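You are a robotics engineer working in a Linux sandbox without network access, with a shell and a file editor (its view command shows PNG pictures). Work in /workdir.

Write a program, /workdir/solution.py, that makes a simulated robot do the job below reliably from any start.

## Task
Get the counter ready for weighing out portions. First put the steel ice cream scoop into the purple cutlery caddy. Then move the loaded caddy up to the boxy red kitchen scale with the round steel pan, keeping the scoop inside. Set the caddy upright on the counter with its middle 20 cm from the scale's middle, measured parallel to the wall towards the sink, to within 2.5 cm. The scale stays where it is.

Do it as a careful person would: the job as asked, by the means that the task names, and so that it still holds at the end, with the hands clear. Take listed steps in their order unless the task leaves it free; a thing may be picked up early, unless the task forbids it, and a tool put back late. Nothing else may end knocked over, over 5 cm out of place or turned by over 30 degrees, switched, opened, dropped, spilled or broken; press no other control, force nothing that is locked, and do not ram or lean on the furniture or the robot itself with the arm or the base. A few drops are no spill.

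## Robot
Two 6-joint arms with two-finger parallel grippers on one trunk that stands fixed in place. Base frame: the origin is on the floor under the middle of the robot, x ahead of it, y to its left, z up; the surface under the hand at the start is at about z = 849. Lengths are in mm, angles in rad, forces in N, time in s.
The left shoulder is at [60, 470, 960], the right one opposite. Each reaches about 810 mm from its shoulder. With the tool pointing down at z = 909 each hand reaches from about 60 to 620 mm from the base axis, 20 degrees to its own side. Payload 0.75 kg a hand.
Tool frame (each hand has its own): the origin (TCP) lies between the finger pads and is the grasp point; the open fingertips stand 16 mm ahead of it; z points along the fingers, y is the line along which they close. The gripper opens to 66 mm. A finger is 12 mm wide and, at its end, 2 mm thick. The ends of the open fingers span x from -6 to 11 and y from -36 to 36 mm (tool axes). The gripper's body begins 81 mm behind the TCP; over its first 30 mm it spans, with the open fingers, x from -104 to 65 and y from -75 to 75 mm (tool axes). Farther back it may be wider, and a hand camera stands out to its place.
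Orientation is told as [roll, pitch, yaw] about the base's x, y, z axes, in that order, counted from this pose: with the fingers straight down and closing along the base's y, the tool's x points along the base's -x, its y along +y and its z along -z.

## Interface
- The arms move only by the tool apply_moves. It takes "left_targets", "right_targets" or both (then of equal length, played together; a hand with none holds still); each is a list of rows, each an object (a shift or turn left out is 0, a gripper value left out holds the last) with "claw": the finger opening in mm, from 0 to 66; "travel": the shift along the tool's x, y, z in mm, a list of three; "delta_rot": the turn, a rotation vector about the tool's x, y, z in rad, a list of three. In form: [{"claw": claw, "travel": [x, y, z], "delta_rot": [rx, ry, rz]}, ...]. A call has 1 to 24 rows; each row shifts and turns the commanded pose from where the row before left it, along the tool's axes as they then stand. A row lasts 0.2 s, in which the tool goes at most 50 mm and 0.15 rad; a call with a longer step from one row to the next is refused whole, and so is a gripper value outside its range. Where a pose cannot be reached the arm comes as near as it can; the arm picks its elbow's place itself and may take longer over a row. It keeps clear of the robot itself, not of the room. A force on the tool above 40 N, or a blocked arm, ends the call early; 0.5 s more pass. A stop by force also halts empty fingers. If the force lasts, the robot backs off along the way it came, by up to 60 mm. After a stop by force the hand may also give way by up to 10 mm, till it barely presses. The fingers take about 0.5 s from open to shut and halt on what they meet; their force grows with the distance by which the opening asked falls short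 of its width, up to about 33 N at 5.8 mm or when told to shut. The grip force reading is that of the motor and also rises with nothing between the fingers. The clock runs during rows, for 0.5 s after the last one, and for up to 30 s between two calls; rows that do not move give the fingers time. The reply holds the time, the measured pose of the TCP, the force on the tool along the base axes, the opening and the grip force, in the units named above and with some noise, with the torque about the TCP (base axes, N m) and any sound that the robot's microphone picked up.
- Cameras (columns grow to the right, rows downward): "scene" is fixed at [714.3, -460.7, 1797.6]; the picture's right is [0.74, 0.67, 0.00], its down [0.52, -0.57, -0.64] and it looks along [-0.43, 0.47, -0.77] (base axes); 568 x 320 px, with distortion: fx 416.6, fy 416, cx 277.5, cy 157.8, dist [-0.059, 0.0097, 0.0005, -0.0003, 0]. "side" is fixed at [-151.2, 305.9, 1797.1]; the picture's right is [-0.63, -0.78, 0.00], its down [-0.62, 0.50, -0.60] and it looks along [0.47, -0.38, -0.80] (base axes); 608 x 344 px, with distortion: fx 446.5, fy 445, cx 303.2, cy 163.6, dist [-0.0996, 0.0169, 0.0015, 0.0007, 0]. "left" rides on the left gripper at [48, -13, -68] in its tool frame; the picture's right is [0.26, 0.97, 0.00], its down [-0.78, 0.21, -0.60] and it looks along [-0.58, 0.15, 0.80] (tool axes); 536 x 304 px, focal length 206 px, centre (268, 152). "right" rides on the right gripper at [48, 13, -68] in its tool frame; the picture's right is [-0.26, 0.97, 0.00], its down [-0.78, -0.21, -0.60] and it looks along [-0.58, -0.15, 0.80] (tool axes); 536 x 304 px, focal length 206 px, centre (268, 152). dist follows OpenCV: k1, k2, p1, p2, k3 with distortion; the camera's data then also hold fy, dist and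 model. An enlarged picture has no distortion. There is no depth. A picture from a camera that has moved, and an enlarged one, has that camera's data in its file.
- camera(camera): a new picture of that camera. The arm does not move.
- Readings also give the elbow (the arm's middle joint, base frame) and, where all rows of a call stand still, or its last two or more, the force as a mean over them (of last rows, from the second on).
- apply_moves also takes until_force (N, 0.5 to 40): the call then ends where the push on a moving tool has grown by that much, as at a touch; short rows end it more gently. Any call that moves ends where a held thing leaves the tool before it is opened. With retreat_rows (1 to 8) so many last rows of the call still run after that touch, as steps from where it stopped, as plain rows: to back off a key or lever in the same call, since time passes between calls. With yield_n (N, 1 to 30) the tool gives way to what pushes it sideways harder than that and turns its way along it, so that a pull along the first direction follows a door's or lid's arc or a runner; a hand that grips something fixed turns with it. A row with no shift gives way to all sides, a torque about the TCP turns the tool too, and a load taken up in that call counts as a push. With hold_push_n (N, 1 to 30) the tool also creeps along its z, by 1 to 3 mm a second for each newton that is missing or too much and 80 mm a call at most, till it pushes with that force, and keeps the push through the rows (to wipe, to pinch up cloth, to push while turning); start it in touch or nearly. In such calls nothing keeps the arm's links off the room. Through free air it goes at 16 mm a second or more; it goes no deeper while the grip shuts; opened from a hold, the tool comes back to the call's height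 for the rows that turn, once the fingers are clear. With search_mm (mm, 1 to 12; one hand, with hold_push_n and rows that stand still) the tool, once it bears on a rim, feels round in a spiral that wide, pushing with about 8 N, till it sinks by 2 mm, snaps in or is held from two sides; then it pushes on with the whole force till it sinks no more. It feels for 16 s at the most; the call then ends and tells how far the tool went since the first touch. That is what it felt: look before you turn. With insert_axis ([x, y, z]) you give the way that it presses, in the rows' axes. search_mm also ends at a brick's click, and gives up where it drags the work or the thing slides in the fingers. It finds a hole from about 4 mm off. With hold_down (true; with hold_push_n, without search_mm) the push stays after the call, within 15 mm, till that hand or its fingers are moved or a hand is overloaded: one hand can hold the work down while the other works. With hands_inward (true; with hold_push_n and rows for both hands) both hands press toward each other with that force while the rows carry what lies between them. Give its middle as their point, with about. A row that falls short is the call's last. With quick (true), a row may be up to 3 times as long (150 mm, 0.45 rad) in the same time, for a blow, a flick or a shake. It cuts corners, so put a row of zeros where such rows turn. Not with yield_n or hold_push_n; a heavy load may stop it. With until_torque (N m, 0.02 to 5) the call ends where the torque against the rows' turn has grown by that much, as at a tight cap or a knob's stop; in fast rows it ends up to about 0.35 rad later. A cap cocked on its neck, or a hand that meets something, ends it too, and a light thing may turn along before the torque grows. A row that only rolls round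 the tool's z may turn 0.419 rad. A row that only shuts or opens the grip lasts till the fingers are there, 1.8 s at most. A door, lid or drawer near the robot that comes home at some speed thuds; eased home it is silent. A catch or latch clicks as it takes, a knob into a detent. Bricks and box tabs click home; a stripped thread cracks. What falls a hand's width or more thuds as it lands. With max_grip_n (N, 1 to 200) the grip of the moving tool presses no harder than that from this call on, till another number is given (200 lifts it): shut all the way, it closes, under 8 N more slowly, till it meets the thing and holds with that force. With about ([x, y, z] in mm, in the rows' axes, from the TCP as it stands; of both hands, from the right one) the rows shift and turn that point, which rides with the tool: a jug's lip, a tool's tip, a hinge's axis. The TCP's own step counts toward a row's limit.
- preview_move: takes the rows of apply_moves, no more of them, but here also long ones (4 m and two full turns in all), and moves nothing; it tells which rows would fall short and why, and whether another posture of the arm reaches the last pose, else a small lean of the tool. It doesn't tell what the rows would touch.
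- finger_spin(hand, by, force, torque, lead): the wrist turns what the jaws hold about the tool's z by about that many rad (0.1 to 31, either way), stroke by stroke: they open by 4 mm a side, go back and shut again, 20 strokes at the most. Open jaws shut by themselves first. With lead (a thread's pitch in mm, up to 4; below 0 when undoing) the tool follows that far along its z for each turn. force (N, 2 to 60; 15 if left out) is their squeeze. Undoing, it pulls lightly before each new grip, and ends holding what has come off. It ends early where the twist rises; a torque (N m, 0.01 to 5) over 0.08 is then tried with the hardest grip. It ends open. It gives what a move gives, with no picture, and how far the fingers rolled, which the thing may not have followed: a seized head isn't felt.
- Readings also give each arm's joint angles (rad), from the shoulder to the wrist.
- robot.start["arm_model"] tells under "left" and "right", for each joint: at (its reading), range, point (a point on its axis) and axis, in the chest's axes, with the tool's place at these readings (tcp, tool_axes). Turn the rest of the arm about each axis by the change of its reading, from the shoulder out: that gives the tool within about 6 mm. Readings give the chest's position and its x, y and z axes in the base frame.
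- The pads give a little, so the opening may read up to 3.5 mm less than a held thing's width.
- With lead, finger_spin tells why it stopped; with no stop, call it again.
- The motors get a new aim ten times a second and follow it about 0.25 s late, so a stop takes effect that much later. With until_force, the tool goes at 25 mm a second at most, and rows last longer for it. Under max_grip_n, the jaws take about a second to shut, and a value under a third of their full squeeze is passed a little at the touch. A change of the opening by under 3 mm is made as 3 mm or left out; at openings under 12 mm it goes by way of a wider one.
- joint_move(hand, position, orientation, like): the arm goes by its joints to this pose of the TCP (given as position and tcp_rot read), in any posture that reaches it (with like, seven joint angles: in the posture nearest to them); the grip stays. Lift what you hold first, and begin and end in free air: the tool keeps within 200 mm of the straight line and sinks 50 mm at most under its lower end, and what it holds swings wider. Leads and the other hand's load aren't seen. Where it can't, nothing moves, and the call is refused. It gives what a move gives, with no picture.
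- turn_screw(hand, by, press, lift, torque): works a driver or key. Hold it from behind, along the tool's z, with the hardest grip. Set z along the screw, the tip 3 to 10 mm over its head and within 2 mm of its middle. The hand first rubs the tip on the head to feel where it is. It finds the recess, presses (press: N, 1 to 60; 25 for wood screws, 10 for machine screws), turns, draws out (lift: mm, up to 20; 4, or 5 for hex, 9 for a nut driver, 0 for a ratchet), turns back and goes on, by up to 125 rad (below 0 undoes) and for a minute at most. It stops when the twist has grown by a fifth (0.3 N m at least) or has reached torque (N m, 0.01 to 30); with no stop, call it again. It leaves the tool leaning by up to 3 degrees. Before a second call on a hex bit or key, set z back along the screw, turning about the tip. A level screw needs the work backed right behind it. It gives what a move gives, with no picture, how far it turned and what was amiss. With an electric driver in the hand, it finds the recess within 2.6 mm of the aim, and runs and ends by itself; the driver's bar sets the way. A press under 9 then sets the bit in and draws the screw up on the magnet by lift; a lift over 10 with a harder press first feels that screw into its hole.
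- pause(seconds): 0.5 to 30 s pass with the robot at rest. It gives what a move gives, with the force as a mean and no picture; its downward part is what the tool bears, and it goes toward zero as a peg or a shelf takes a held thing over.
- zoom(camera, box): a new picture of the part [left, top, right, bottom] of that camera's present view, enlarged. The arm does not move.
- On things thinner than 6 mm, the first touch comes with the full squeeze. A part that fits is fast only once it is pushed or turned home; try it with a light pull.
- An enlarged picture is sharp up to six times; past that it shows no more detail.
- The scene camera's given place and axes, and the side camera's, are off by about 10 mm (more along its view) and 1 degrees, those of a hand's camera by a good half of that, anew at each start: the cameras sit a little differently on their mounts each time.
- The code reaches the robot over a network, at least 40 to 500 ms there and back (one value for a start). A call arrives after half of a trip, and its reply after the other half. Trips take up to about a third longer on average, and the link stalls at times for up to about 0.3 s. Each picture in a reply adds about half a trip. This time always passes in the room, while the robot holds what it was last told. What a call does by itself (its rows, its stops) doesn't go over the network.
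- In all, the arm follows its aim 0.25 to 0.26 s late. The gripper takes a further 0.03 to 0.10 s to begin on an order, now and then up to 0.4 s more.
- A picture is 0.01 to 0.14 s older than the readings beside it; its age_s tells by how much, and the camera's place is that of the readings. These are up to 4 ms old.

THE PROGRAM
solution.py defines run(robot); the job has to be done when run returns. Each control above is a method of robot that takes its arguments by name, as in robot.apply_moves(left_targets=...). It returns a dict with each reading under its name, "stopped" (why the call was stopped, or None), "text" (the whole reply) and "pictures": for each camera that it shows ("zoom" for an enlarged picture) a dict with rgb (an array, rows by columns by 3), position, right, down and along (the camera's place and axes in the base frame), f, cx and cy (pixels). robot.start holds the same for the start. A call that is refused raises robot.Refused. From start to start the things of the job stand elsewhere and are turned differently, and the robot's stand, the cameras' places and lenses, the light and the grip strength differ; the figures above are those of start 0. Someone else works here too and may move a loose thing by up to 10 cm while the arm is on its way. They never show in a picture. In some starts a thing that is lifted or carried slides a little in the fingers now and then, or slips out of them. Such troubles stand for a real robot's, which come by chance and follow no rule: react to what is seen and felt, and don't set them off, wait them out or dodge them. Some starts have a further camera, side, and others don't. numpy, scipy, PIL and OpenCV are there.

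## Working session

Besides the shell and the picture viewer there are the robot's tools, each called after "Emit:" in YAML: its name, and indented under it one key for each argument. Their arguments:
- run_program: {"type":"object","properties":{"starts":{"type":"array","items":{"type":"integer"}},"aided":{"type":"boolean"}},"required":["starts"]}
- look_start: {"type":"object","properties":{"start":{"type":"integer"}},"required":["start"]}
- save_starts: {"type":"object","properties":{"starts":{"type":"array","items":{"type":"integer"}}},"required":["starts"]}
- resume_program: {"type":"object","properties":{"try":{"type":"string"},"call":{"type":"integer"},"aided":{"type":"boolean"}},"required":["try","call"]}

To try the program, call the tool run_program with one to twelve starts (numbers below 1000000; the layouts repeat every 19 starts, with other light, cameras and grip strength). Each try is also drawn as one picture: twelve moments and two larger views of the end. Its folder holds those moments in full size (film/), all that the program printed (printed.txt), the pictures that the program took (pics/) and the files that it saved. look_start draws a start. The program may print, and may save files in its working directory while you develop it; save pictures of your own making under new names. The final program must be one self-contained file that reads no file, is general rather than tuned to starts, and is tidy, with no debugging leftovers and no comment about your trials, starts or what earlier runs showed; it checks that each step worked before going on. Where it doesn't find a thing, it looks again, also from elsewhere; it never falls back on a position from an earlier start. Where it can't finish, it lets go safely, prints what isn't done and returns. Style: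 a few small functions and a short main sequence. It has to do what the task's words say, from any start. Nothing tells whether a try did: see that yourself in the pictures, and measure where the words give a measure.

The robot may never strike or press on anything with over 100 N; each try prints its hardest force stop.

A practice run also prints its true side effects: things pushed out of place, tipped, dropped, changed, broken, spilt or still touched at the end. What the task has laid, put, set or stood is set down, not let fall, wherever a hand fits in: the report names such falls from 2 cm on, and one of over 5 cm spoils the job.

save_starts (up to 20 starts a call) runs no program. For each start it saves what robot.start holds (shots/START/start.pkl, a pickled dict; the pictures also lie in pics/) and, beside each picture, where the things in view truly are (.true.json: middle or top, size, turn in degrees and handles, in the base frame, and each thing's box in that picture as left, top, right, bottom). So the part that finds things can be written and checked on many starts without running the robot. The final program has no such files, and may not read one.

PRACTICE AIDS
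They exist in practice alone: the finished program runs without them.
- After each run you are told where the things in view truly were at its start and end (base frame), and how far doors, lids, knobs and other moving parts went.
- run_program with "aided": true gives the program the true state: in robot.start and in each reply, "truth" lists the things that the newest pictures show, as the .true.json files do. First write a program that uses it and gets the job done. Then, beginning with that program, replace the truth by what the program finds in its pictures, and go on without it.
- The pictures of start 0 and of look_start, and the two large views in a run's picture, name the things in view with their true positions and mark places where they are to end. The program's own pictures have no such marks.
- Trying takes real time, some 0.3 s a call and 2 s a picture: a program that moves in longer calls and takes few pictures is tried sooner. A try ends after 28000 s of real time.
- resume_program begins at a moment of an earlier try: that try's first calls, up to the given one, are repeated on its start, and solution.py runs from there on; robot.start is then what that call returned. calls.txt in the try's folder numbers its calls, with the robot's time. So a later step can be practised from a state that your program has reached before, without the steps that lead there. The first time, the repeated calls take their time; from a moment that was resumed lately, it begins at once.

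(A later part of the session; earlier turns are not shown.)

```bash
            caddy, scale = fit_boxes(pic, outlines, [s.place for s in seen], [200, 200, 0.5])[1]
            cell.places["scale"] = scale
            shift = (scale - caddy)[:2] + GOAL_OFFSET
            for earlier in shifts:
                if np.linalg.norm(shift - earlier) < 12:
                    return (shift + earlier) / 2
            shifts.append(shift)
    if shifts:
        return np.median(shifts, axis=0)
    locate(cell, "scale", cell.hands)
    return (cell.places["scale"] - cell.places["caddy"])[:2] + GOAL_OFFSET


# ---------------------------------------------------------------- the job

def pick_scoop(cell, hand, grip):
    """Take the scoop by its handle and lift it; returns the pose in which it lay."""
    locate(cell, "scoop", [hand])
    scoop = standing(cell.places["scoop"], AXIS_Z)
    cell.go(hand, raised(scoop @ grip, 70))
    hand.settle(raised(scoop @ grip, 70), 6)
    score, place = find_scoop(hand.picture(), cell.places["scoop"], (45, 45), 1.5)
    change = np.linalg.inv(scoop) @ standing(place, AXIS_Z) if score > 0.35 else None
    if change is None or change[0, 0] < np.cos(0.15) or abs(change[0, 3]) > 30 or abs((change @ grip - grip)[1, 3]) > 22:
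        raise Mishap("the scoop no longer lies where it was seen")
    scoop = scoop @ frame(y=(change @ grip - grip)[1, 3])
    hand.settle(raised(scoop @ grip, 45), 8)
    hand.claw(56)
    if hand.touch_down(scoop @ grip) > 16:
        raise Mishap("the fingers didn't get down to the scoop")
    hand.claw(0)
    if not 15 < hand.width() < 33:
        raise Mishap("the fingers didn't close on the scoop's handle")
    swung = [frame(grip[0, 3], pitch=angle) @ frame(-grip[0, 3]) for angle in (0, 0.25, 0.5)]
    hand.front = np.vstack([fingers(30)] + [carried(SCOOP_BODY, np.linalg.inv(pose) @ grip) for pose in swung])
    hand.settle(raised(scoop @ grip, 70), 15)
    return scoop


def lay_scoop(cell, hand, grip, spot):
    cell.go(hand, raised(spot @ grip, 70))
    hand.settle(raised(spot @ grip, 50), 8)
    hand.touch_down(spot @ grip)
    cell.places["scoop"] = np.r_[spot[:2, 3], np.arctan2(spot[1, 0], spot[0, 0])]
    hand.release(50)


def aim_scoop(cell, hand, grip):
    """Bring the bowl over the middle of the caddy, going by what the hand sees; returns the way in."""
    held, checked = grip, False
    for _ in range(7):
        (ways,), (merit,) = ways_in(cell, hand, held[None])
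        if merit.max() == -np.inf:
            raise Mishap("the scoop can't be put into the caddy with this grip")
        turning = np.linalg.norm((ways[:, 0] - hand.pose())[:, :3, :3], axis=(1, 2))
        way = ways[(merit - checked * 40 * turning).argmax()]
        bowl = moved(np.stack([hand.pose(), way[0]]) @ np.linalg.inv(held), SCOOP_BODY[-1:, :3])
        if checked and np.linalg.norm((bowl[0] - bowl[1])[0, :2]) < 7 and turning.min() < 0.3:
            return way
        cell.go(hand, way[0])
        hand.settle(way[0])
        pic = hand.picture()
        score, held = find_held_scoop(pic, hand.pose(), grip)
        if score < 0.25:
            raise Mishap("the scoop's bowl doesn't show in the hand")
        hand.front = np.vstack([fingers(30), carried(SCOOP_BODY, held)])
        seen = find_box(pic, "caddy", cell.places["caddy"])
        checked = bool(seen) and seen.cost < 30
        if checked:
            cell.places["caddy"] = seen.place
        else:
            locate(cell, "caddy", [cell.other(hand)])
            cell.park(cell.other(hand))
    raise Mishap("the scoop couldn't be brought over the caddy")


def insert_scoop(cell, hand, grip):
    above, halfway, bottom = aim_scoop(cell, hand, grip)
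    hand.nudge(raised(above, -20))
    hand.nudge(halfway)
    if hand.touch_down(bottom) > 35:
        hand.settle(above, 10)
        raise Mishap("the scoop didn't go down into the caddy")
    hand.claw(45)
    cell.filled, hand.front = True, fingers(OPEN)
    clear = raised(hand.pose(), 20)
    hand.settle(clear, 8)
    hand.settle(raised(clear, 15) @ frame(z=-60), 12)
    hand.claw(OPEN)


def fetch_scoop(cell):
    """Put the scoop into the caddy, or first lay it where it can be gripped for that."""
    locate(cell, "scoop", cell.hands)
    hand, grip, spot = plan_scoop(cell)
    origin = pick_scoop(cell, hand, grip)
    try:
        if spot is None:
            insert_scoop(cell, hand, grip)
        else:
            lay_scoop(cell, hand, grip, spot)
    except Mishap:
        if 15 < hand.width() < 33:
            lay_scoop(cell, hand, grip, origin)
        raise


def move_caddy(cell, shift):
    """Pinch a wall of the caddy, carry it by shift and set it down."""
    hand, grip, move = plan_caddy(cell, shift)
    cell.park(cell.other(hand))
    cell.go(hand, raised(standing(cell.places["caddy"]) @ grip))
    hand.settle(raised(standing(cell.places["caddy"]) @ grip), 6)
    seen = find_box(hand.picture(), "caddy", cell.places["caddy"])
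    if not seen or seen.cost > 35 or np.linalg.norm((seen.place - cell.places["caddy"]) * [1, 1, 200]) > 40:
        raise Mishap("the caddy no longer stands where it was seen")
    cell.places["caddy"] = start = seen.place
    hand.claw(PINCH)
    for height in (45, 20, 0):
        hand.settle(raised(standing(start) @ grip, height), 5)
    hand.claw(0)
    if not 0.8 < hand.width() < 8:
        raise Mishap("the fingers didn't close on the caddy's wall")
    for pose in carry_path(start, start + move, int(np.linalg.norm(move * [1, 1, 120]) / 50) + 2):
        hand.settle(pose @ grip, 7)
    cell.places["caddy"] = start + move
    hand.settle(pose @ grip, 3)
    hand.touch_down(standing(start + move) @ grip)
    hand.release(36)


def let_go(cell):
    """After a mishap: set down what a hand still holds, open it and lift it clear."""
    for hand in cell.hands:
        if 0.8 < hand.width() < 33:
            hand.touch_down(raised(hand.pose(), -20))
        if hand.width() < OPEN - 4:
            hand.release(max(36, hand.width()) if hand.width() > 0.8 else 0)


def run(robot):
    cell = Cell(robot)
    undone = "The scoop isn't in the caddy, and the caddy isn't at the scale."
    for attempt in range(14):
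        try:
            let_go(cell)
            if "scoop" not in cell.places:
                survey(cell)
                locate(cell, "scale", cell.hands)
            if not scoop_is_in_caddy(cell):
                fetch_scoop(cell)
                continue
            shift = way_to_goal(cell)
            undone = "The loaded caddy isn't at its place by the scale."
            if np.linalg.norm(shift) < 10 + attempt:
                undone = None
                break
            move_caddy(cell, shift)
        except (Mishap, robot.Refused) as trouble:
            print("Trying again:", trouble)
    let_go(cell)
    for hand in cell.hands:
        cell.park(hand)
    print(undone or "Done.")
E
python - <<'E'
s=open('p1_geom.py').read()
s=s.replace('''UPPER_ARM, FOREARM, WRIST_TO_TCP, ARM_CRANK = 305.9, 300.0, 200.0, 0.197
OPEN = 66.0''','''UPPER_ARM, FOREARM, WRIST_TO_TCP = 305.9, 300.0, 200.0
JOINT_RANGE = np.array([[-1.6, -1.0, -9, -2.2, 0.2, -3.05], [1.6, 1.417, 9, 2.2, 2.2, 3.05]])
OPEN, PINCH = 66.0, 44.0              # finger openings: all the way, and astride the caddy's wall''')
open('p1_geom.py','w').write(s)
s=open('p3b_find.py').read()
a=s.index("from collections"); s=s[:a]
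s=s.replace('''    green = cv2.GaussianBlur(pic["rgb"][..., 1].astype(np.float32), (0, 0), 1)
    steel = np.clip((green + 10) / (np.median(green[bare(pic)]) + 10) - 0.7, 0, 1) * ~tinted(pic, "caddy") * pic["clear"]''','''    white = cv2.GaussianBlur(pic["rgb"].astype(np.float32), (0, 0), 1).min(-1)
    steel = np.clip((white + 10) / (np.median(white[bare(pic)]) + 10) - 0.8, 0, 1) * ~tinted(pic, "caddy") * pic["clear"]''')
s=s.replace("zip(middle, reach))","zip(middle[:2], reach))")
open('p3b_find.py','w').write(s)
s=open('p3_see.py').read()
s=s.replace('''

def camera_pose(pic):''','''OUTLINES = dict(HULLS, scoop=balls([-105, 0, 105], [-30, 30], [AXIS_Z])[:, :3])   # what a picture of each should show
FIRST_YAWS = {"caddy": (0, 0.8, 1.57, -0.8), "scale": (0, 0.5, -0.5), "cloth": (0,)}
BOWL_MOUTH = frame(BOWL_X, 0, 7, pitch=-0.12)

Sighting = namedtuple("Sighting", "place share outline cost")


def camera_pose(pic):''')
open('p3_see.py','w').write(s)
E
cat > dev.py <<'E'


# ======== development wrapper
import pickle, time, traceback, inspect, io, builtins
LOG=[]; TRUE={}; NCALL=[0]; CELL=[]; FORCES=[]; LAST={}
NAMES={'scoop':'ice cream scoop','caddy':'purple cutlery caddy','scale':'scale pan','cloth':'blue dish cloth'}
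TXT=[None]
def say(*a):
    if TXT[0]: builtins.print(' '.join(str(x) for x in a).replace('.0,',',').replace('.0]',']').replace(', ',','),file=TXT[0],flush=True)
def ii(v): return np.round(v).astype(int).tolist()
def where():
    n=[f.function for f in inspect.stack(0)]
    for k in('aim_scoop','way_to_goal','survey','locate','scoop_is_in_caddy','pick_scoop','move_caddy','lay_scoop','insert_scoop','let_go'):
        if k in n:
            if k=='locate' or (k=='aim_scoop' and 'locate' in n): return ('over ' if 'overviews' in n else 'look ')+[f.frame.f_locals['name'] for f in inspect.stack(0) if f.function=='locate'][0]
            return k
class Spy:
    def __init__(s,r): s.r=r; s.start=r.start; s.Refused=r.Refused; s.take(r.start)
    def take(s,res):
        for t in res.get('truth',[]): TRUE[t['name']]=t
    def __getattr__(s,n):
        def f(**k):
            res=getattr(s.r,n)(**k); NCALL[0]+=1; s.take(res)
            if res['stopped']: say(NCALL[0],'STOP',res['stopped'][:90],res['left_contact_force'],res['right_contact_force'])
            if n=='apply_moves':
                sd='left' if 'left_targets' in k else 'right'; FORCES.append((res[sd+'_joint angles'],res[sd+'_contact_force'],res['stopped']))
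                for key in res:
                    if any(w in key for w in('sound','heard','short')): say(NCALL[0],key,res[key])
            if n=='camera':
                c=k['camera']; h=[h for h in CELL[0].hands if h.side==c]
                LOG.append(dict(tag=where(),side=c,pic=res['pictures'][c],T=dict(TRUE),call=NCALL[0],places=dict(CELL[0].places),skew=np.zeros(3),edge=CELL[0].edge))
            return res
        return f
def true_place(n):
    t=TRUE.get(NAMES[n]); return None if t is None else np.array([*t['centre'][:2],np.radians(t.get('yaw',0))])
def err(n,p):
    t=true_place(n) if AIDED[0] else None
    if p is None: return None
    if t is None: return ii(p*[1,1,57.3])
    per={'scoop':360,'caddy':180}.get(n,90); return 'e',ii(np.r_[(p-t)[:2],(np.degrees(p[2]-t[2])+per/2)%per-per/2])
def state():
    s=TRUE.get(NAMES['scoop']); c=TRUE.get(NAMES['caddy'])
    return f"S{s['centre']} y{s['yaw']:.0f} t{s['tilt']} C{c['centre']} y{c['yaw']:.0f} t{c['tilt']}" if s and c else ''
def wrap(obj,name,after):
    g=obj[name] if isinstance(obj,dict) else getattr(obj,name)
    def f(*a,**k):
        r=g(*a,**k); after(r,*a); return r
    obj.__setitem__(name,f) if isinstance(obj,dict) else setattr(obj,name,f)
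AIDED=[False]; G=globals()
def _pic(r,h): LOG[-1].update(skew=h.skew,pose=rotated(h.pose(),-h.skew),width=h.width())
def _claw(r,h,o):
    if o!=OPEN: say(NCALL[0],where(),h.side[0],'claw',round(o),f"w{h.width()}",ii(h.pose()[:3,3]),f"lag{h.pose()[2,3]-h.aim[2,3]:.0f}",state())
def tag(): return f"{NCALL[0]} {LOG[-1]['tag']} {LOG[-1]['side']}" if LOG else ''
def _box(r,pic,name,guess=None):
    if r is not None and LOG[-1]['tag'] not in('way_to_goal','survey') or r is None and LOG[-1]['tag']!='survey': say(tag(),name,r and (err(name,r.place),f"sh{r.share:.2f} c{r.cost:.0f}"))
def _held(r,pic,tool,grip):
    LOG[-1]['grip']=grip; rel=r[1]@np.linalg.inv(grip); x=''
    if AIDED[0]:
        t=TRUE[NAMES['scoop']]; c=np.array(t['centre']); u=c-t['handles'][0]; x=('bowl-caddy',ii((c+71*u/np.linalg.norm(u)-TRUE[NAMES['caddy']]['centre'])[:2]))
    say(tag(),f"held {r[0]:.2f} swing {np.degrees(np.arctan2(rel[2,0],rel[0,0])):.0f}",x)
def _fit(r,pic,o,*a):
    if len(o)==2: say(tag(),'pair',ii((r[1][1]-r[1][0])[:2]+GOAL_OFFSET),f"c{r[0]:.0f}",('true',ii((true_place('scale')-true_place('caddy'))[:2]+GOAL_OFFSET)) if AIDED[0] else '')
def _grip(g): return ii(g[:3,3]),np.round(g[:3,2],2).tolist(),'x',ii(g[:3,0])
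def instrument():
    wrap(Hand,'picture',_pic); wrap(Hand,'claw',_claw); wrap(Cell,'__init__',lambda r,c,rb:CELL.append(c))
    wrap(Hand,'touch_down',lambda r,h,g:LAST.update(td=r) or say(NCALL[0],where(),f"touch {r:.0f}"))
    wrap(G,'find_box',_box); wrap(G,'find_held_scoop',_held); wrap(G,'fit_boxes',_fit)
    wrap(G,'find_scoop',lambda r,*a:say(tag(),f"scoop {r[0]:.2f}",err('scoop',r[1])))
    wrap(G,'find_handle',lambda r,*a:say(tag(),f"handle {r[0]:.2f}",ii(r[1][-1]),state()))
    wrap(G,'survey',lambda r,c:say(NCALL[0],'survey edge',c.edge,*[(n,err(n,p)) for n,p in c.places.items()]))
    wrap(G,'plan_scoop',lambda r,c:say('plan',r[0].side,*_grip(r[1]),None if r[2] is None else np.round(r[2][:2,[3,0]],1).tolist()))
    wrap(G,'plan_caddy',lambda r,c,s:say('plan',r[0].side,*_grip(r[1]),ii(r[2]*[1,1,57.3])))
    G['print']=lambda *a:say(NCALL[0],'PRINT',*a)
real_run=run
def run(robot):
    TXT[0]=open('log.txt','w'); AIDED[0]='truth' in robot.start; instrument()
    try: real_run(Spy(robot))
    except Exception: say(traceback.format_exc()); builtins.print('CRASH')
    pickle.dump(LOG,open('log.pkl','wb')); pickle.dump(FORCES,open('forces.pkl','wb'))
E
cat > mk.sh <<'E'
#!/bin/sh
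cat p1_geom.py p2_hand.py p3_see.py p3b_find.py p4_plan.py p5_job.py > final.py
cat final.py dev.py > solution.py
E
./mk.sh; cat > t5.py <<'E'
import sys,time
from data import *
from solution import *
from solution import _grip
OX={0:0,1:0,2:50,3:0,4:100,5:100,6:50,7:50,8:100,9:0,10:0,11:50,12:100,13:50,14:50,15:50,16:100,17:50,18:50}
class Rb: pass
def mkcell(s):
    d,T=load(s); r=Rb(); r.start=d; cell=Cell(r); TRUE.clear(); TRUE.update(T)
    for n in NAMES:
        if NAMES[n] in T: cell.places[n]=true_place(n)
    cell.places.setdefault('cloth',np.array([589+OX[s],518,0.])); cell.places.setdefault('scale',np.array([520,-520,0.])); cell.edge=258+OX[s]
    return cell
if __name__=='__main__':
  for s in range(19):
    cell=mkcell(s); t=time.time()
    try:
        hand,grip,spot=plan_scoop(cell); out=[hand.side[0],_grip(grip)[1],None if spot is None else ii(spot[:2,3]),round(time.time()-t,1)]
        if spot is not None:
            cell.places['scoop']=np.r_[spot[:2,3],np.arctan2(spot[1,0],spot[0,0])]; hand,grip,spot=plan_scoop(cell); out+=['then',hand.side[0],_grip(grip)[1],spot is None]
        w,m=ways_in(cell,hand,grip[None]); out+=['in',round(m.max()),'pick',pick_margin(cell,hand,(standing(cell.places['scoop'],AXIS_Z)@grip)[None]).round()]
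    except Mishap as e: out=[e]
    shift=(cell.places['scale']-cell.places['caddy'])[:2]+GOAL_OFFSET
    for sx,sy in((1,1),(1,-1),(-1,1),(-1,-1)):
        b=np.array([-42*sx,-20*sy,873]); u=np.array([52*sx,30*sy,981])-b; cell.handle=b+np.linspace(75,155,5)[:,None]*u/np.linalg.norm(u)
        try: hand,grip,move=plan_caddy(cell,shift); out+=[f"|{hand.side[0]}{grip[0,3]:.0f},{grip[1,3]:.0f} l{np.degrees(np.arccos(-grip[2,2])):.0f} {np.linalg.norm(move[:2])/np.linalg.norm(shift):.2g} y{np.degrees(move[2]):.0f}"]
        except Mishap: out+=['|FAIL']
    print(s,*out)
E
python t5.py | sed 's/, /,/g; s/0\.0/0/g'
```

```text
0 l [0.26,0,-0.97] None 0.9 in 29 pick [42.] |r-20,-44 l20 1 y-45 |r-66,0 l10 1 y0 |r-0,-44 l20 1 y-45 |r-0,-44 l20 1 y-45
1 l [-0.64,0,-0.77] [418,199] 0.9 then l [0.5,0,-0.87] True in 31 pick [53.] |r-0,-44 l40 1 y-45 |r-20,-44 l30 1 y-45 |r-10,-44 l30 1 y-45 |r-0,-44 l30 1 y-45
2 l [0,0.17,-0.98] [528,226] 0.8 then l [0.5,0,-0.87] True in 31 pick [53.] |FAIL |FAIL |FAIL |FAIL
3 r [0.64,0,-0.77] None 0.9 in 31 pick [40.] |r-20,-44 l30 1 y-45 |r-20,-44 l30 1 y-45 |r-10,-44 l30 1 y-45 |r-0,-44 l30 1 y-45
4 l [-0.64,0,-0.77] [458,98] 0.4 then r [0.5,0,-0.87] True in 31 pick [48.] |r-20,-44 l30 1 y-45 |r-20,-44 l30 1 y-45 |r-10,-44 l30 1 y-45 |r-0,-44 l30 1 y-45
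5 l [-0.26,0,-0.97] [428,101] 0.4 then r [0.5,0,-0.87] True in 33 pick [47.] |r-0,-44 l40 0.75 y-20 |r0,44 l40 0.75 y20 |r-0,-44 l40 0.75 y-20 |r0,44 l40 0.75 y20
6 l [0,-0.17,-0.98] None 0.6 in 20 pick [24.] |l0,44 l40 0.5 y-20 |l0,44 l40 0.5 y-20 |l10,44 l40 0.25 y0 |l0,44 l40 0.5 y-20
7 l [0,0,-1.0] None 0.8 in 19 pick [29.] |r-0,-44 l40 1 y-20 |r0,44 l40 1 y20 |r-0,-44 l40 1 y-20 |r0,44 l40 1 y20
8 l [0,0.17,-0.98] [428,143] 0.4 then r [0.64,0,-0.77] True in 32 pick [40.] |r-66,-10 l0 1 y0 |r-20,44 l30 1 y0 |r-0,-44 l20 1 y-45 |r-10,44 l30 1 y0
9 l [0.5,0,-0.87] None 1.2 in 32 pick [42.] |r-66,0 l0 1 y0 |r-20,44 l20 1 y0 |r10,44 l10 1 y0 |r0,44 l20 1 y0
10 l [-0.64,0,-0.77] [388,118] 1.0 then l [0.26,0,-0.97] True in 29 pick [41.] |r-30,44 l0 1 y0 |r-20,44 l10 1 y0 |r10,44 l10 1 y0 |r10,44 l10 1 y0
11 l [0,0.17,-0.98] None 1.0 in 20 pick [33.] |r0,44 l40 1 y20 |r0,44 l40 1 y20 |r-0,-44 l40 1 y-20 |r0,44 l40 1 y20
12 l [0.26,0,-0.97] None 1.0 in 29 pick [71.] |r-66,0 l0 1 y0 |r-20,44 l30 1 y0 |r-0,-44 l10 1 y-70 |r-10,44 l30 1 y0
13 l [-0.64,0,-0.77] [438,115] 0.8 then r [0.5,0,-0.87] True in 33 pick [46.] |r-30,44 l20 1 y20 |r-20,44 l30 1 y0 |r-0,-44 l20 1 y-45 |r0,44 l20 1 y20
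14 l [0,0,-1.0] [438,119] 0.7 then r [0.5,0,-0.87] True in 33 pick [43.] |r-20,44 l30 1 y20 |r0,44 l40 1 y20 |r-0,-44 l40 1 y-20 |r-20,44 l30 1 y20
15 l [-0.64,0,-0.77] [438,119] 1.0 then r [0.5,0,-0.87] True in 33 pick [43.] |r-66,0 l0 1 y0 |r-20,44 l20 1 y0 |r10,44 l20 1 y0 |r0,44 l20 1 y0
16 l [0,0.17,-0.98] None 0.9 in 20 pick [24.] |r-20,-44 l20 1 y-45 |r-66,0 l20 1 y-45 |r-0,-44 l20 1 y-45 |r-0,-44 l20 1 y-45
17 l [0.26,0,-0.97] [438,20] 0.6 then r [0.5,0,-0.87] True in 33 pick [46.] |r-66,0 l0 1 y0 |r-20,44 l20 1 y0 |r10,44 l20 1 y0 |r0,44 l20 1 y0
18 l [0,0,-1.0] None 0.6 in 19 pick [49.] |r-66,0 l20 1 y-20 |r-66,0 l20 1 y-20 |r-66,-10 l10 1 y0 |r-66,10 l10 1 y0
```

```bash
cd /workdir; ls; cat mk.sh; wc -l p*.py dev.py; cat p1_geom.py p2_hand.py
```

```text
calib.py
data.py
dev.py
dev_aided.py
dump.py
final.py
lib0.py
log.txt
logs.py
main0.py
main_aided.py
mk.sh
mont.py
old
p1_geom.py
p2_hand.py
p3_see.py
p3b_find.py
p4_plan.py
p5_job.py
pics
runs
see0.py
shots
solution.py
start0
t1.py
t10.py
t11.py
t12.py
t13.py
t2.py
t3.py
t4.py
t5.py
t6.py
t7.py
t8.py
t9.py
v
viz.py
#!/bin/sh
cat p1_geom.py p2_hand.py p3_see.py p3b_find.py p4_plan.py p5_job.py > final.py
cat final.py dev.py > solution.py
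  117 p1_geom.py
  145 p2_hand.py
  101 p3_see.py
  155 p3b_find.py
  138 p4_plan.py
  299 p5_job.py
   79 dev.py
 1034 total
"""Put the ice cream scoop into the cutlery caddy, then set the caddy beside the scale.

Lengths are in mm and angles in rad. A pose is a 4x4 matrix in the base frame, and the
place of a thing on the counter is (x, y, yaw).
"""
from collections import namedtuple
from itertools import chain

import cv2
import numpy as np
from scipy.optimize import least_squares
from scipy.spatial.transform import Rotation, Slerp

COUNTER_Z, COUNTER_DEPTH = 849.0, 530.0
RIM_Z, CADDY_HALF = COUNTER_Z + 132.0, np.array([66.0, 43.5])
AXIS_Z = COUNTER_Z + 13.0           # axis of the lying scoop; its x runs from handle to bowl
BOWL_X, BOWL_R = 71.0, 24.0
GOAL_OFFSET = np.array([0.0, 200.0])  # from the scale's middle along the wall, towards the sink
UPPER_ARM, FOREARM, WRIST_TO_TCP = 305.9, 300.0, 200.0
JOINT_RANGE = np.array([[-1.6, -1.0, -9, -2.2, 0.2, -3.05], [1.6, 1.417, 9, 2.2, 2.2, 3.05]])
OPEN, PINCH = 66.0, 44.0              # finger openings: all the way, and astride the caddy's wall


class Mishap(Exception):
    """A step went wrong; it may be tried again."""


# ---------------------------------------------------------------- geometry

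def grid(*axes):
    return [a.ravel() for a in np.meshgrid(*axes, indexing="ij")]


def turn(rotvec):
    return Rotation.from_rotvec(rotvec).as_matrix()


def frame(x=0.0, y=0.0, z=0.0, roll=0.0, pitch=0.0, yaw=0.0):
    """A pose, or an array of poses where the arguments are arrays."""
    v = np.stack(np.broadcast_arrays(x, y, z, roll, pitch, yaw), -1).astype(float)
    pose = np.tile(np.eye(4), v.shape[:-1] + (1, 1))
    angles = v[..., 3:].reshape(-1, 3)
    pose[..., :3, :3] = Rotation.from_euler("xyz", angles).as_matrix().reshape(v.shape[:-1] + (3, 3))
    pose[..., :3, 3] = v[..., :3]
    return pose


def standing(place, z=0.0):
    return frame(place[0], place[1], z, yaw=place[2])


def raised(pose, height=60.0):
    return frame(z=height) @ pose


def rotated(pose, rotvec):
    """The pose turned on the spot about the base's axes."""
    pose = np.array(pose)
    pose[..., :3, :3] = turn(rotvec) @ pose[..., :3, :3]
    return pose


def moved(pose, points):
    return points @ np.swapaxes(pose[..., :3, :3], -1, -2) + pose[..., None, :3, 3]


def balls(xs, ys, zs, radius=0.0):
    """Rows of (x, y, z, radius), from which bodies are made for clearance checks."""
    return np.column_stack(grid(xs, ys, zs, [radius])).astype(float)


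def carried(body, grip):
    """A held thing's body in the tool frame; grip is the tool's pose in the thing's frame."""
    points = moved(np.linalg.inv(grip), body[:, :3])
    return np.concatenate([points, np.broadcast_to(body[:, 3:], points.shape[:-1] + (1,))], -1)


def rounded_ring(half_x, half_y, radius, z):
    corner, angle = grid(np.arange(4) * np.pi / 2, np.linspace(0, np.pi / 2, 5))
    side_x, side_y = np.sign(np.cos(corner + np.pi / 4)), np.sign(np.sin(corner + np.pi / 4))
    return np.column_stack([(half_x - radius) * side_x + radius * np.cos(corner + angle),
                            (half_y - radius) * side_y + radius * np.sin(corner + angle),
                            np.full(len(angle), z)])


def solid(place, half_x, half_y, low, high, radius=0.0):
    """An obstacle: an upright box with rounded upright edges."""
    half = np.array([half_x - radius, half_y - radius, (high - low) / 2])
    return np.linalg.inv(standing(place, (low + high) / 2)), half, radius


def clearance(points, radii, solids):
    """The least gap between the balls (last axis) and the solids; below 0 where they overlap."""
    gap = np.full(points.shape[:-2], np.inf)
    for inverse, half, radius in solids:
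        d = np.abs(points @ inverse[:3, :3].T + inverse[:3, 3]) - half
        side = np.hypot(np.maximum(d[..., 0], 0), np.maximum(d[..., 1], 0)) - radius
        side += np.minimum(np.maximum(d[..., 0], d[..., 1]), 0)
        apart = np.hypot(np.maximum(side, 0), np.maximum(d[..., 2], 0))
        apart += np.minimum(np.maximum(side, d[..., 2]), 0)
        gap = np.minimum(gap, (apart - radii).min(-1))
    return gap


def fingers(opening):
    rows = (([2], 10, 4), ([-6, 6], -20, 8), ([-14, 14], -50, 12))
    return np.vstack([balls(xs, [-opening / 2 - r, opening / 2 + r], [z], r) for xs, z, r in rows])


DOWN = frame(pitch=np.pi)
PALM = np.vstack([balls([-35, 35], [-70, -35, 0, 35, 70], [-86], 6),
                  balls([-90, -55], [-15, 15], [-96, -125], 15),
                  balls([48], [-15, 15], [-68, -100], 16),
                  balls([0], [0], [-125, -165], 42)])
FINGER_ENDS = balls([-6, 11], [-20, 20], [16])[:, :3]
SCOOP_BODY = np.vstack([balls([-82, -50, -15, 20], [0], [0], 13), balls([BOWL_X], [0], [0], BOWL_R)])
CADDY_BODY = balls([-58, 0, 58], [-36, 0, 36], [COUNTER_Z + 60, RIM_Z - 10], 9)


# ---------------------------------------------------------------- arms

class Hand:
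    """One arm: its kinematics, its moves and its camera."""

    def __init__(self, robot, side):
        self.robot, self.side, self.reading = robot, side, robot.start
        self.shoulder = np.add(robot.start["chest position"], robot.start["arm_model"][side]["point"][1])
        self.skew = np.zeros(3)      # the true orientation against the read one, as last seen
        self.aim = self.pose()       # the commanded pose, as the robot reads it
        self.front = fingers(OPEN)   # the fingers and what they hold, as balls in the tool frame
        self.lens = robot.start["pictures"][side]
        self.mount = np.linalg.inv(self.aim) @ camera_pose(self.lens)

    def pose(self):
        read = frame(*self.reading[self.side + "_position"], *self.reading[self.side + "_tcp_rot"])
        return rotated(read @ DOWN, self.skew)

    def width(self):
        return self.reading[self.side + "_width"]

    def joints(self, tool):
        """Joint angles for tool poses, and how far inside the arm's range they are (about mm)."""
        tool = rotated(tool, -self.skew)
        wrist = tool[..., :3, 3] - WRIST_TO_TCP * tool[..., :3, 2] - self.shoulder
        span = np.linalg.norm(wrist, axis=-1)
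        waist = np.arctan2(wrist[..., 1], wrist[..., 0])
        slope = np.arccos(wrist[..., 2] / span)
        upper, fore = (np.arccos(np.clip((a * a + span ** 2 - b * b) / (2 * a * span), -1, 1))
                       for a, b in ((UPPER_ARM, FOREARM), (FOREARM, UPPER_ARM)))
        m = np.swapaxes(frame(pitch=slope + fore, yaw=waist), -1, -2) @ tool
        q = np.stack([waist, slope - upper, slope + fore, np.arctan2(m[..., 1, 2], m[..., 0, 2]),
                      np.arccos(np.clip(m[..., 2, 2], -1, 1)), np.arctan2(m[..., 2, 1], -m[..., 2, 0])], -1)
        to_stops = np.minimum(q - JOINT_RANGE[0], JOINT_RANGE[1] - q).min(-1)
        return q, np.minimum(UPPER_ARM + FOREARM - 4 - span, 200 * to_stops)

    def links(self, q):
        """Elbow, wrist and tool pose for joint angles."""
        q = np.moveaxis(q, -1, 0)
        elbow = self.shoulder + UPPER_ARM * frame(pitch=q[1], yaw=q[0])[..., :3, 2]
        forearm = frame(pitch=q[2], yaw=q[0])
        wrist = elbow + FOREARM * forearm[..., :3, 2]
        tool = forearm @ frame(pitch=q[4], yaw=q[3]) @ frame(yaw=q[5])
        tool[..., :3, 3] = wrist + WRIST_TO_TCP * tool[..., :3, 2]
        return elbow, wrist, rotated(tool, self.skew)

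    def room(self, q, solids, front):
        """Clearance from the solids of forearm, gripper and the balls in front of it, if any."""
        elbow, wrist, tool = self.links(q)
        forearm = np.stack([elbow + t * (wrist - elbow) for t in (0, 0.25, 0.5, 0.75, 1)], -2)
        body = PALM if front is None else np.vstack([PALM, front])
        return np.minimum(clearance(forearm, 35, solids), clearance(moved(tool, body[:, :3]), body[:, 3], solids))

    def margin(self, tools, solids, front=None):
        """How safely the tool poses can be taken: the lesser of joint range and clearance."""
        q, margin = self.joints(tools)
        ok = margin > 0
        if ok.any():
            margin[ok] = np.minimum(margin[ok], self.room(q[ok], solids, front))
        return margin

    def send(self, rows, **options):
        for first in range(0, len(rows), 24):
            self.reading = self.robot.apply_moves(**{self.side + "_targets": rows[first:first + 24]}, **options)
            if self.reading["stopped"]:
                self.aim = rotated(self.pose(), -self.skew)
                raise Mishap(self.reading["stopped"])

    def follow(self, path, step):
        """Lead the commanded pose through the poses of path, by at most step mm a row."""
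        path = np.concatenate([self.aim[None], rotated(np.reshape(path, (-1, 4, 4)), -self.skew)])
        points, turns = path[:, :3, 3], Rotation.from_matrix(path[:, :3, :3])
        lengths = np.maximum(np.linalg.norm(np.diff(points, axis=0), axis=1),
                             250 * (turns[:-1].inv() * turns[1:]).magnitude())
        marks = np.r_[0, np.cumsum(lengths + 1e-6)]
        stops = np.linspace(0, marks[-1], int(marks[-1] / step) + 2)
        points = np.column_stack([np.interp(stops, marks, axis) for axis in points.T])
        turns = Slerp(marks, turns)(stops)
        shifts = turns[:-1].inv().apply(np.diff(points, axis=0))
        twists = (turns[:-1].inv() * turns[1:]).as_rotvec()
        self.aim = path[-1]
        self.send([{"travel": s.tolist(), "delta_rot": t.tolist()} for s, t in zip(shifts, twists)] + [{}])

    def nudge(self, goal):
        """Move by what the measured pose lacks of goal, which makes up for sag and friction."""
        pose, aim = self.pose(), rotated(self.aim, self.skew)
        aim[:3, :3] = goal[:3, :3] @ pose[:3, :3].T @ aim[:3, :3]
        aim[:3, 3] = goal[:3, 3] + np.clip(aim[:3, 3] - pose[:3, 3], -45, 45)
        self.follow(aim, 15)

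    def settle(self, goal, within=4.0):
        for _ in range(5):
            self.nudge(goal)
            if np.linalg.norm(self.pose()[:3, 3] - goal[:3, 3]) < within:
                break

    def swing(self, goal, solids):
        """Go to goal along the curve in joint space that keeps best clear of the solids."""
        start, end = self.joints(rotated(self.aim, self.skew))[0], self.joints(goal)[0]
        bends = np.random.default_rng(0).normal(size=(300, 1, 6)) * np.linspace(0, 0.6, 300)[:, None, None]
        t = np.linspace(0, 1, 21)[:, None]
        q = start + t * (end - start) + 4 * t * (1 - t) * bends
        tools = self.links(q)[2]
        gap, slack = self.room(q, solids, self.front), self.joints(tools)[1]
        wanted = np.minimum(45, np.minimum(gap[0, 0] + 400 * t[:, 0], gap[0, -1] + 400 * (1 - t[:, 0])))
        cost = (np.maximum(wanted - gap, 0) ** 2 + 4 * np.maximum(15 - slack, 0) ** 2).sum(1)
        best = (cost + 600 * (bends ** 2).sum((1, 2))).argmin()
        if gap[best].min() < min(0, gap[0, 0] - 5, gap[0, -1] - 5):
            raise Mishap("no clear way for the %s arm" % self.side)
        self.follow(tools[best, 1:], 35 if self.width() > 40 else 25)

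    def touch_down(self, goal):
        """Lower the tool to goal and press lightly on till it bears; returns its height over goal."""
        self.nudge(raised(goal, 25))
        self.nudge(raised(goal, 12))
        down = -self.aim[2, :3]
        for calls in range(8):
            before = self.pose()[2, 3]
            self.send([{}] * 6, hold_push_n=2, insert_axis=down.tolist())
            height = self.pose()[2, 3]
            self.aim = raised(self.aim, height - before)
            if calls and before - height < 2 or height < goal[2, 3] - 25:
                break
        self.aim = raised(self.aim, -6)
        return height - goal[2, 3]

    def claw(self, opening):
        self.send([{"claw": opening}, {}, {}])

    def release(self, opening):
        """Open the fingers that far, rise straight off the thing and open them all the way."""
        self.claw(opening)
        self.front = fingers(OPEN)
        self.settle(raised(self.pose(), 65), 12)
        self.claw(OPEN)

    def picture(self):
        """A picture from the hand's camera, with the camera's orientation set right."""
        holding = self.width() < 40
        pic = prepared(self.robot.camera(camera=self.side)["pictures"][self.side], self.side, holding)
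        if not holding:
            self.skew = camera_skew(pic, self.skew)
        return skewed(pic, self.skew)
```

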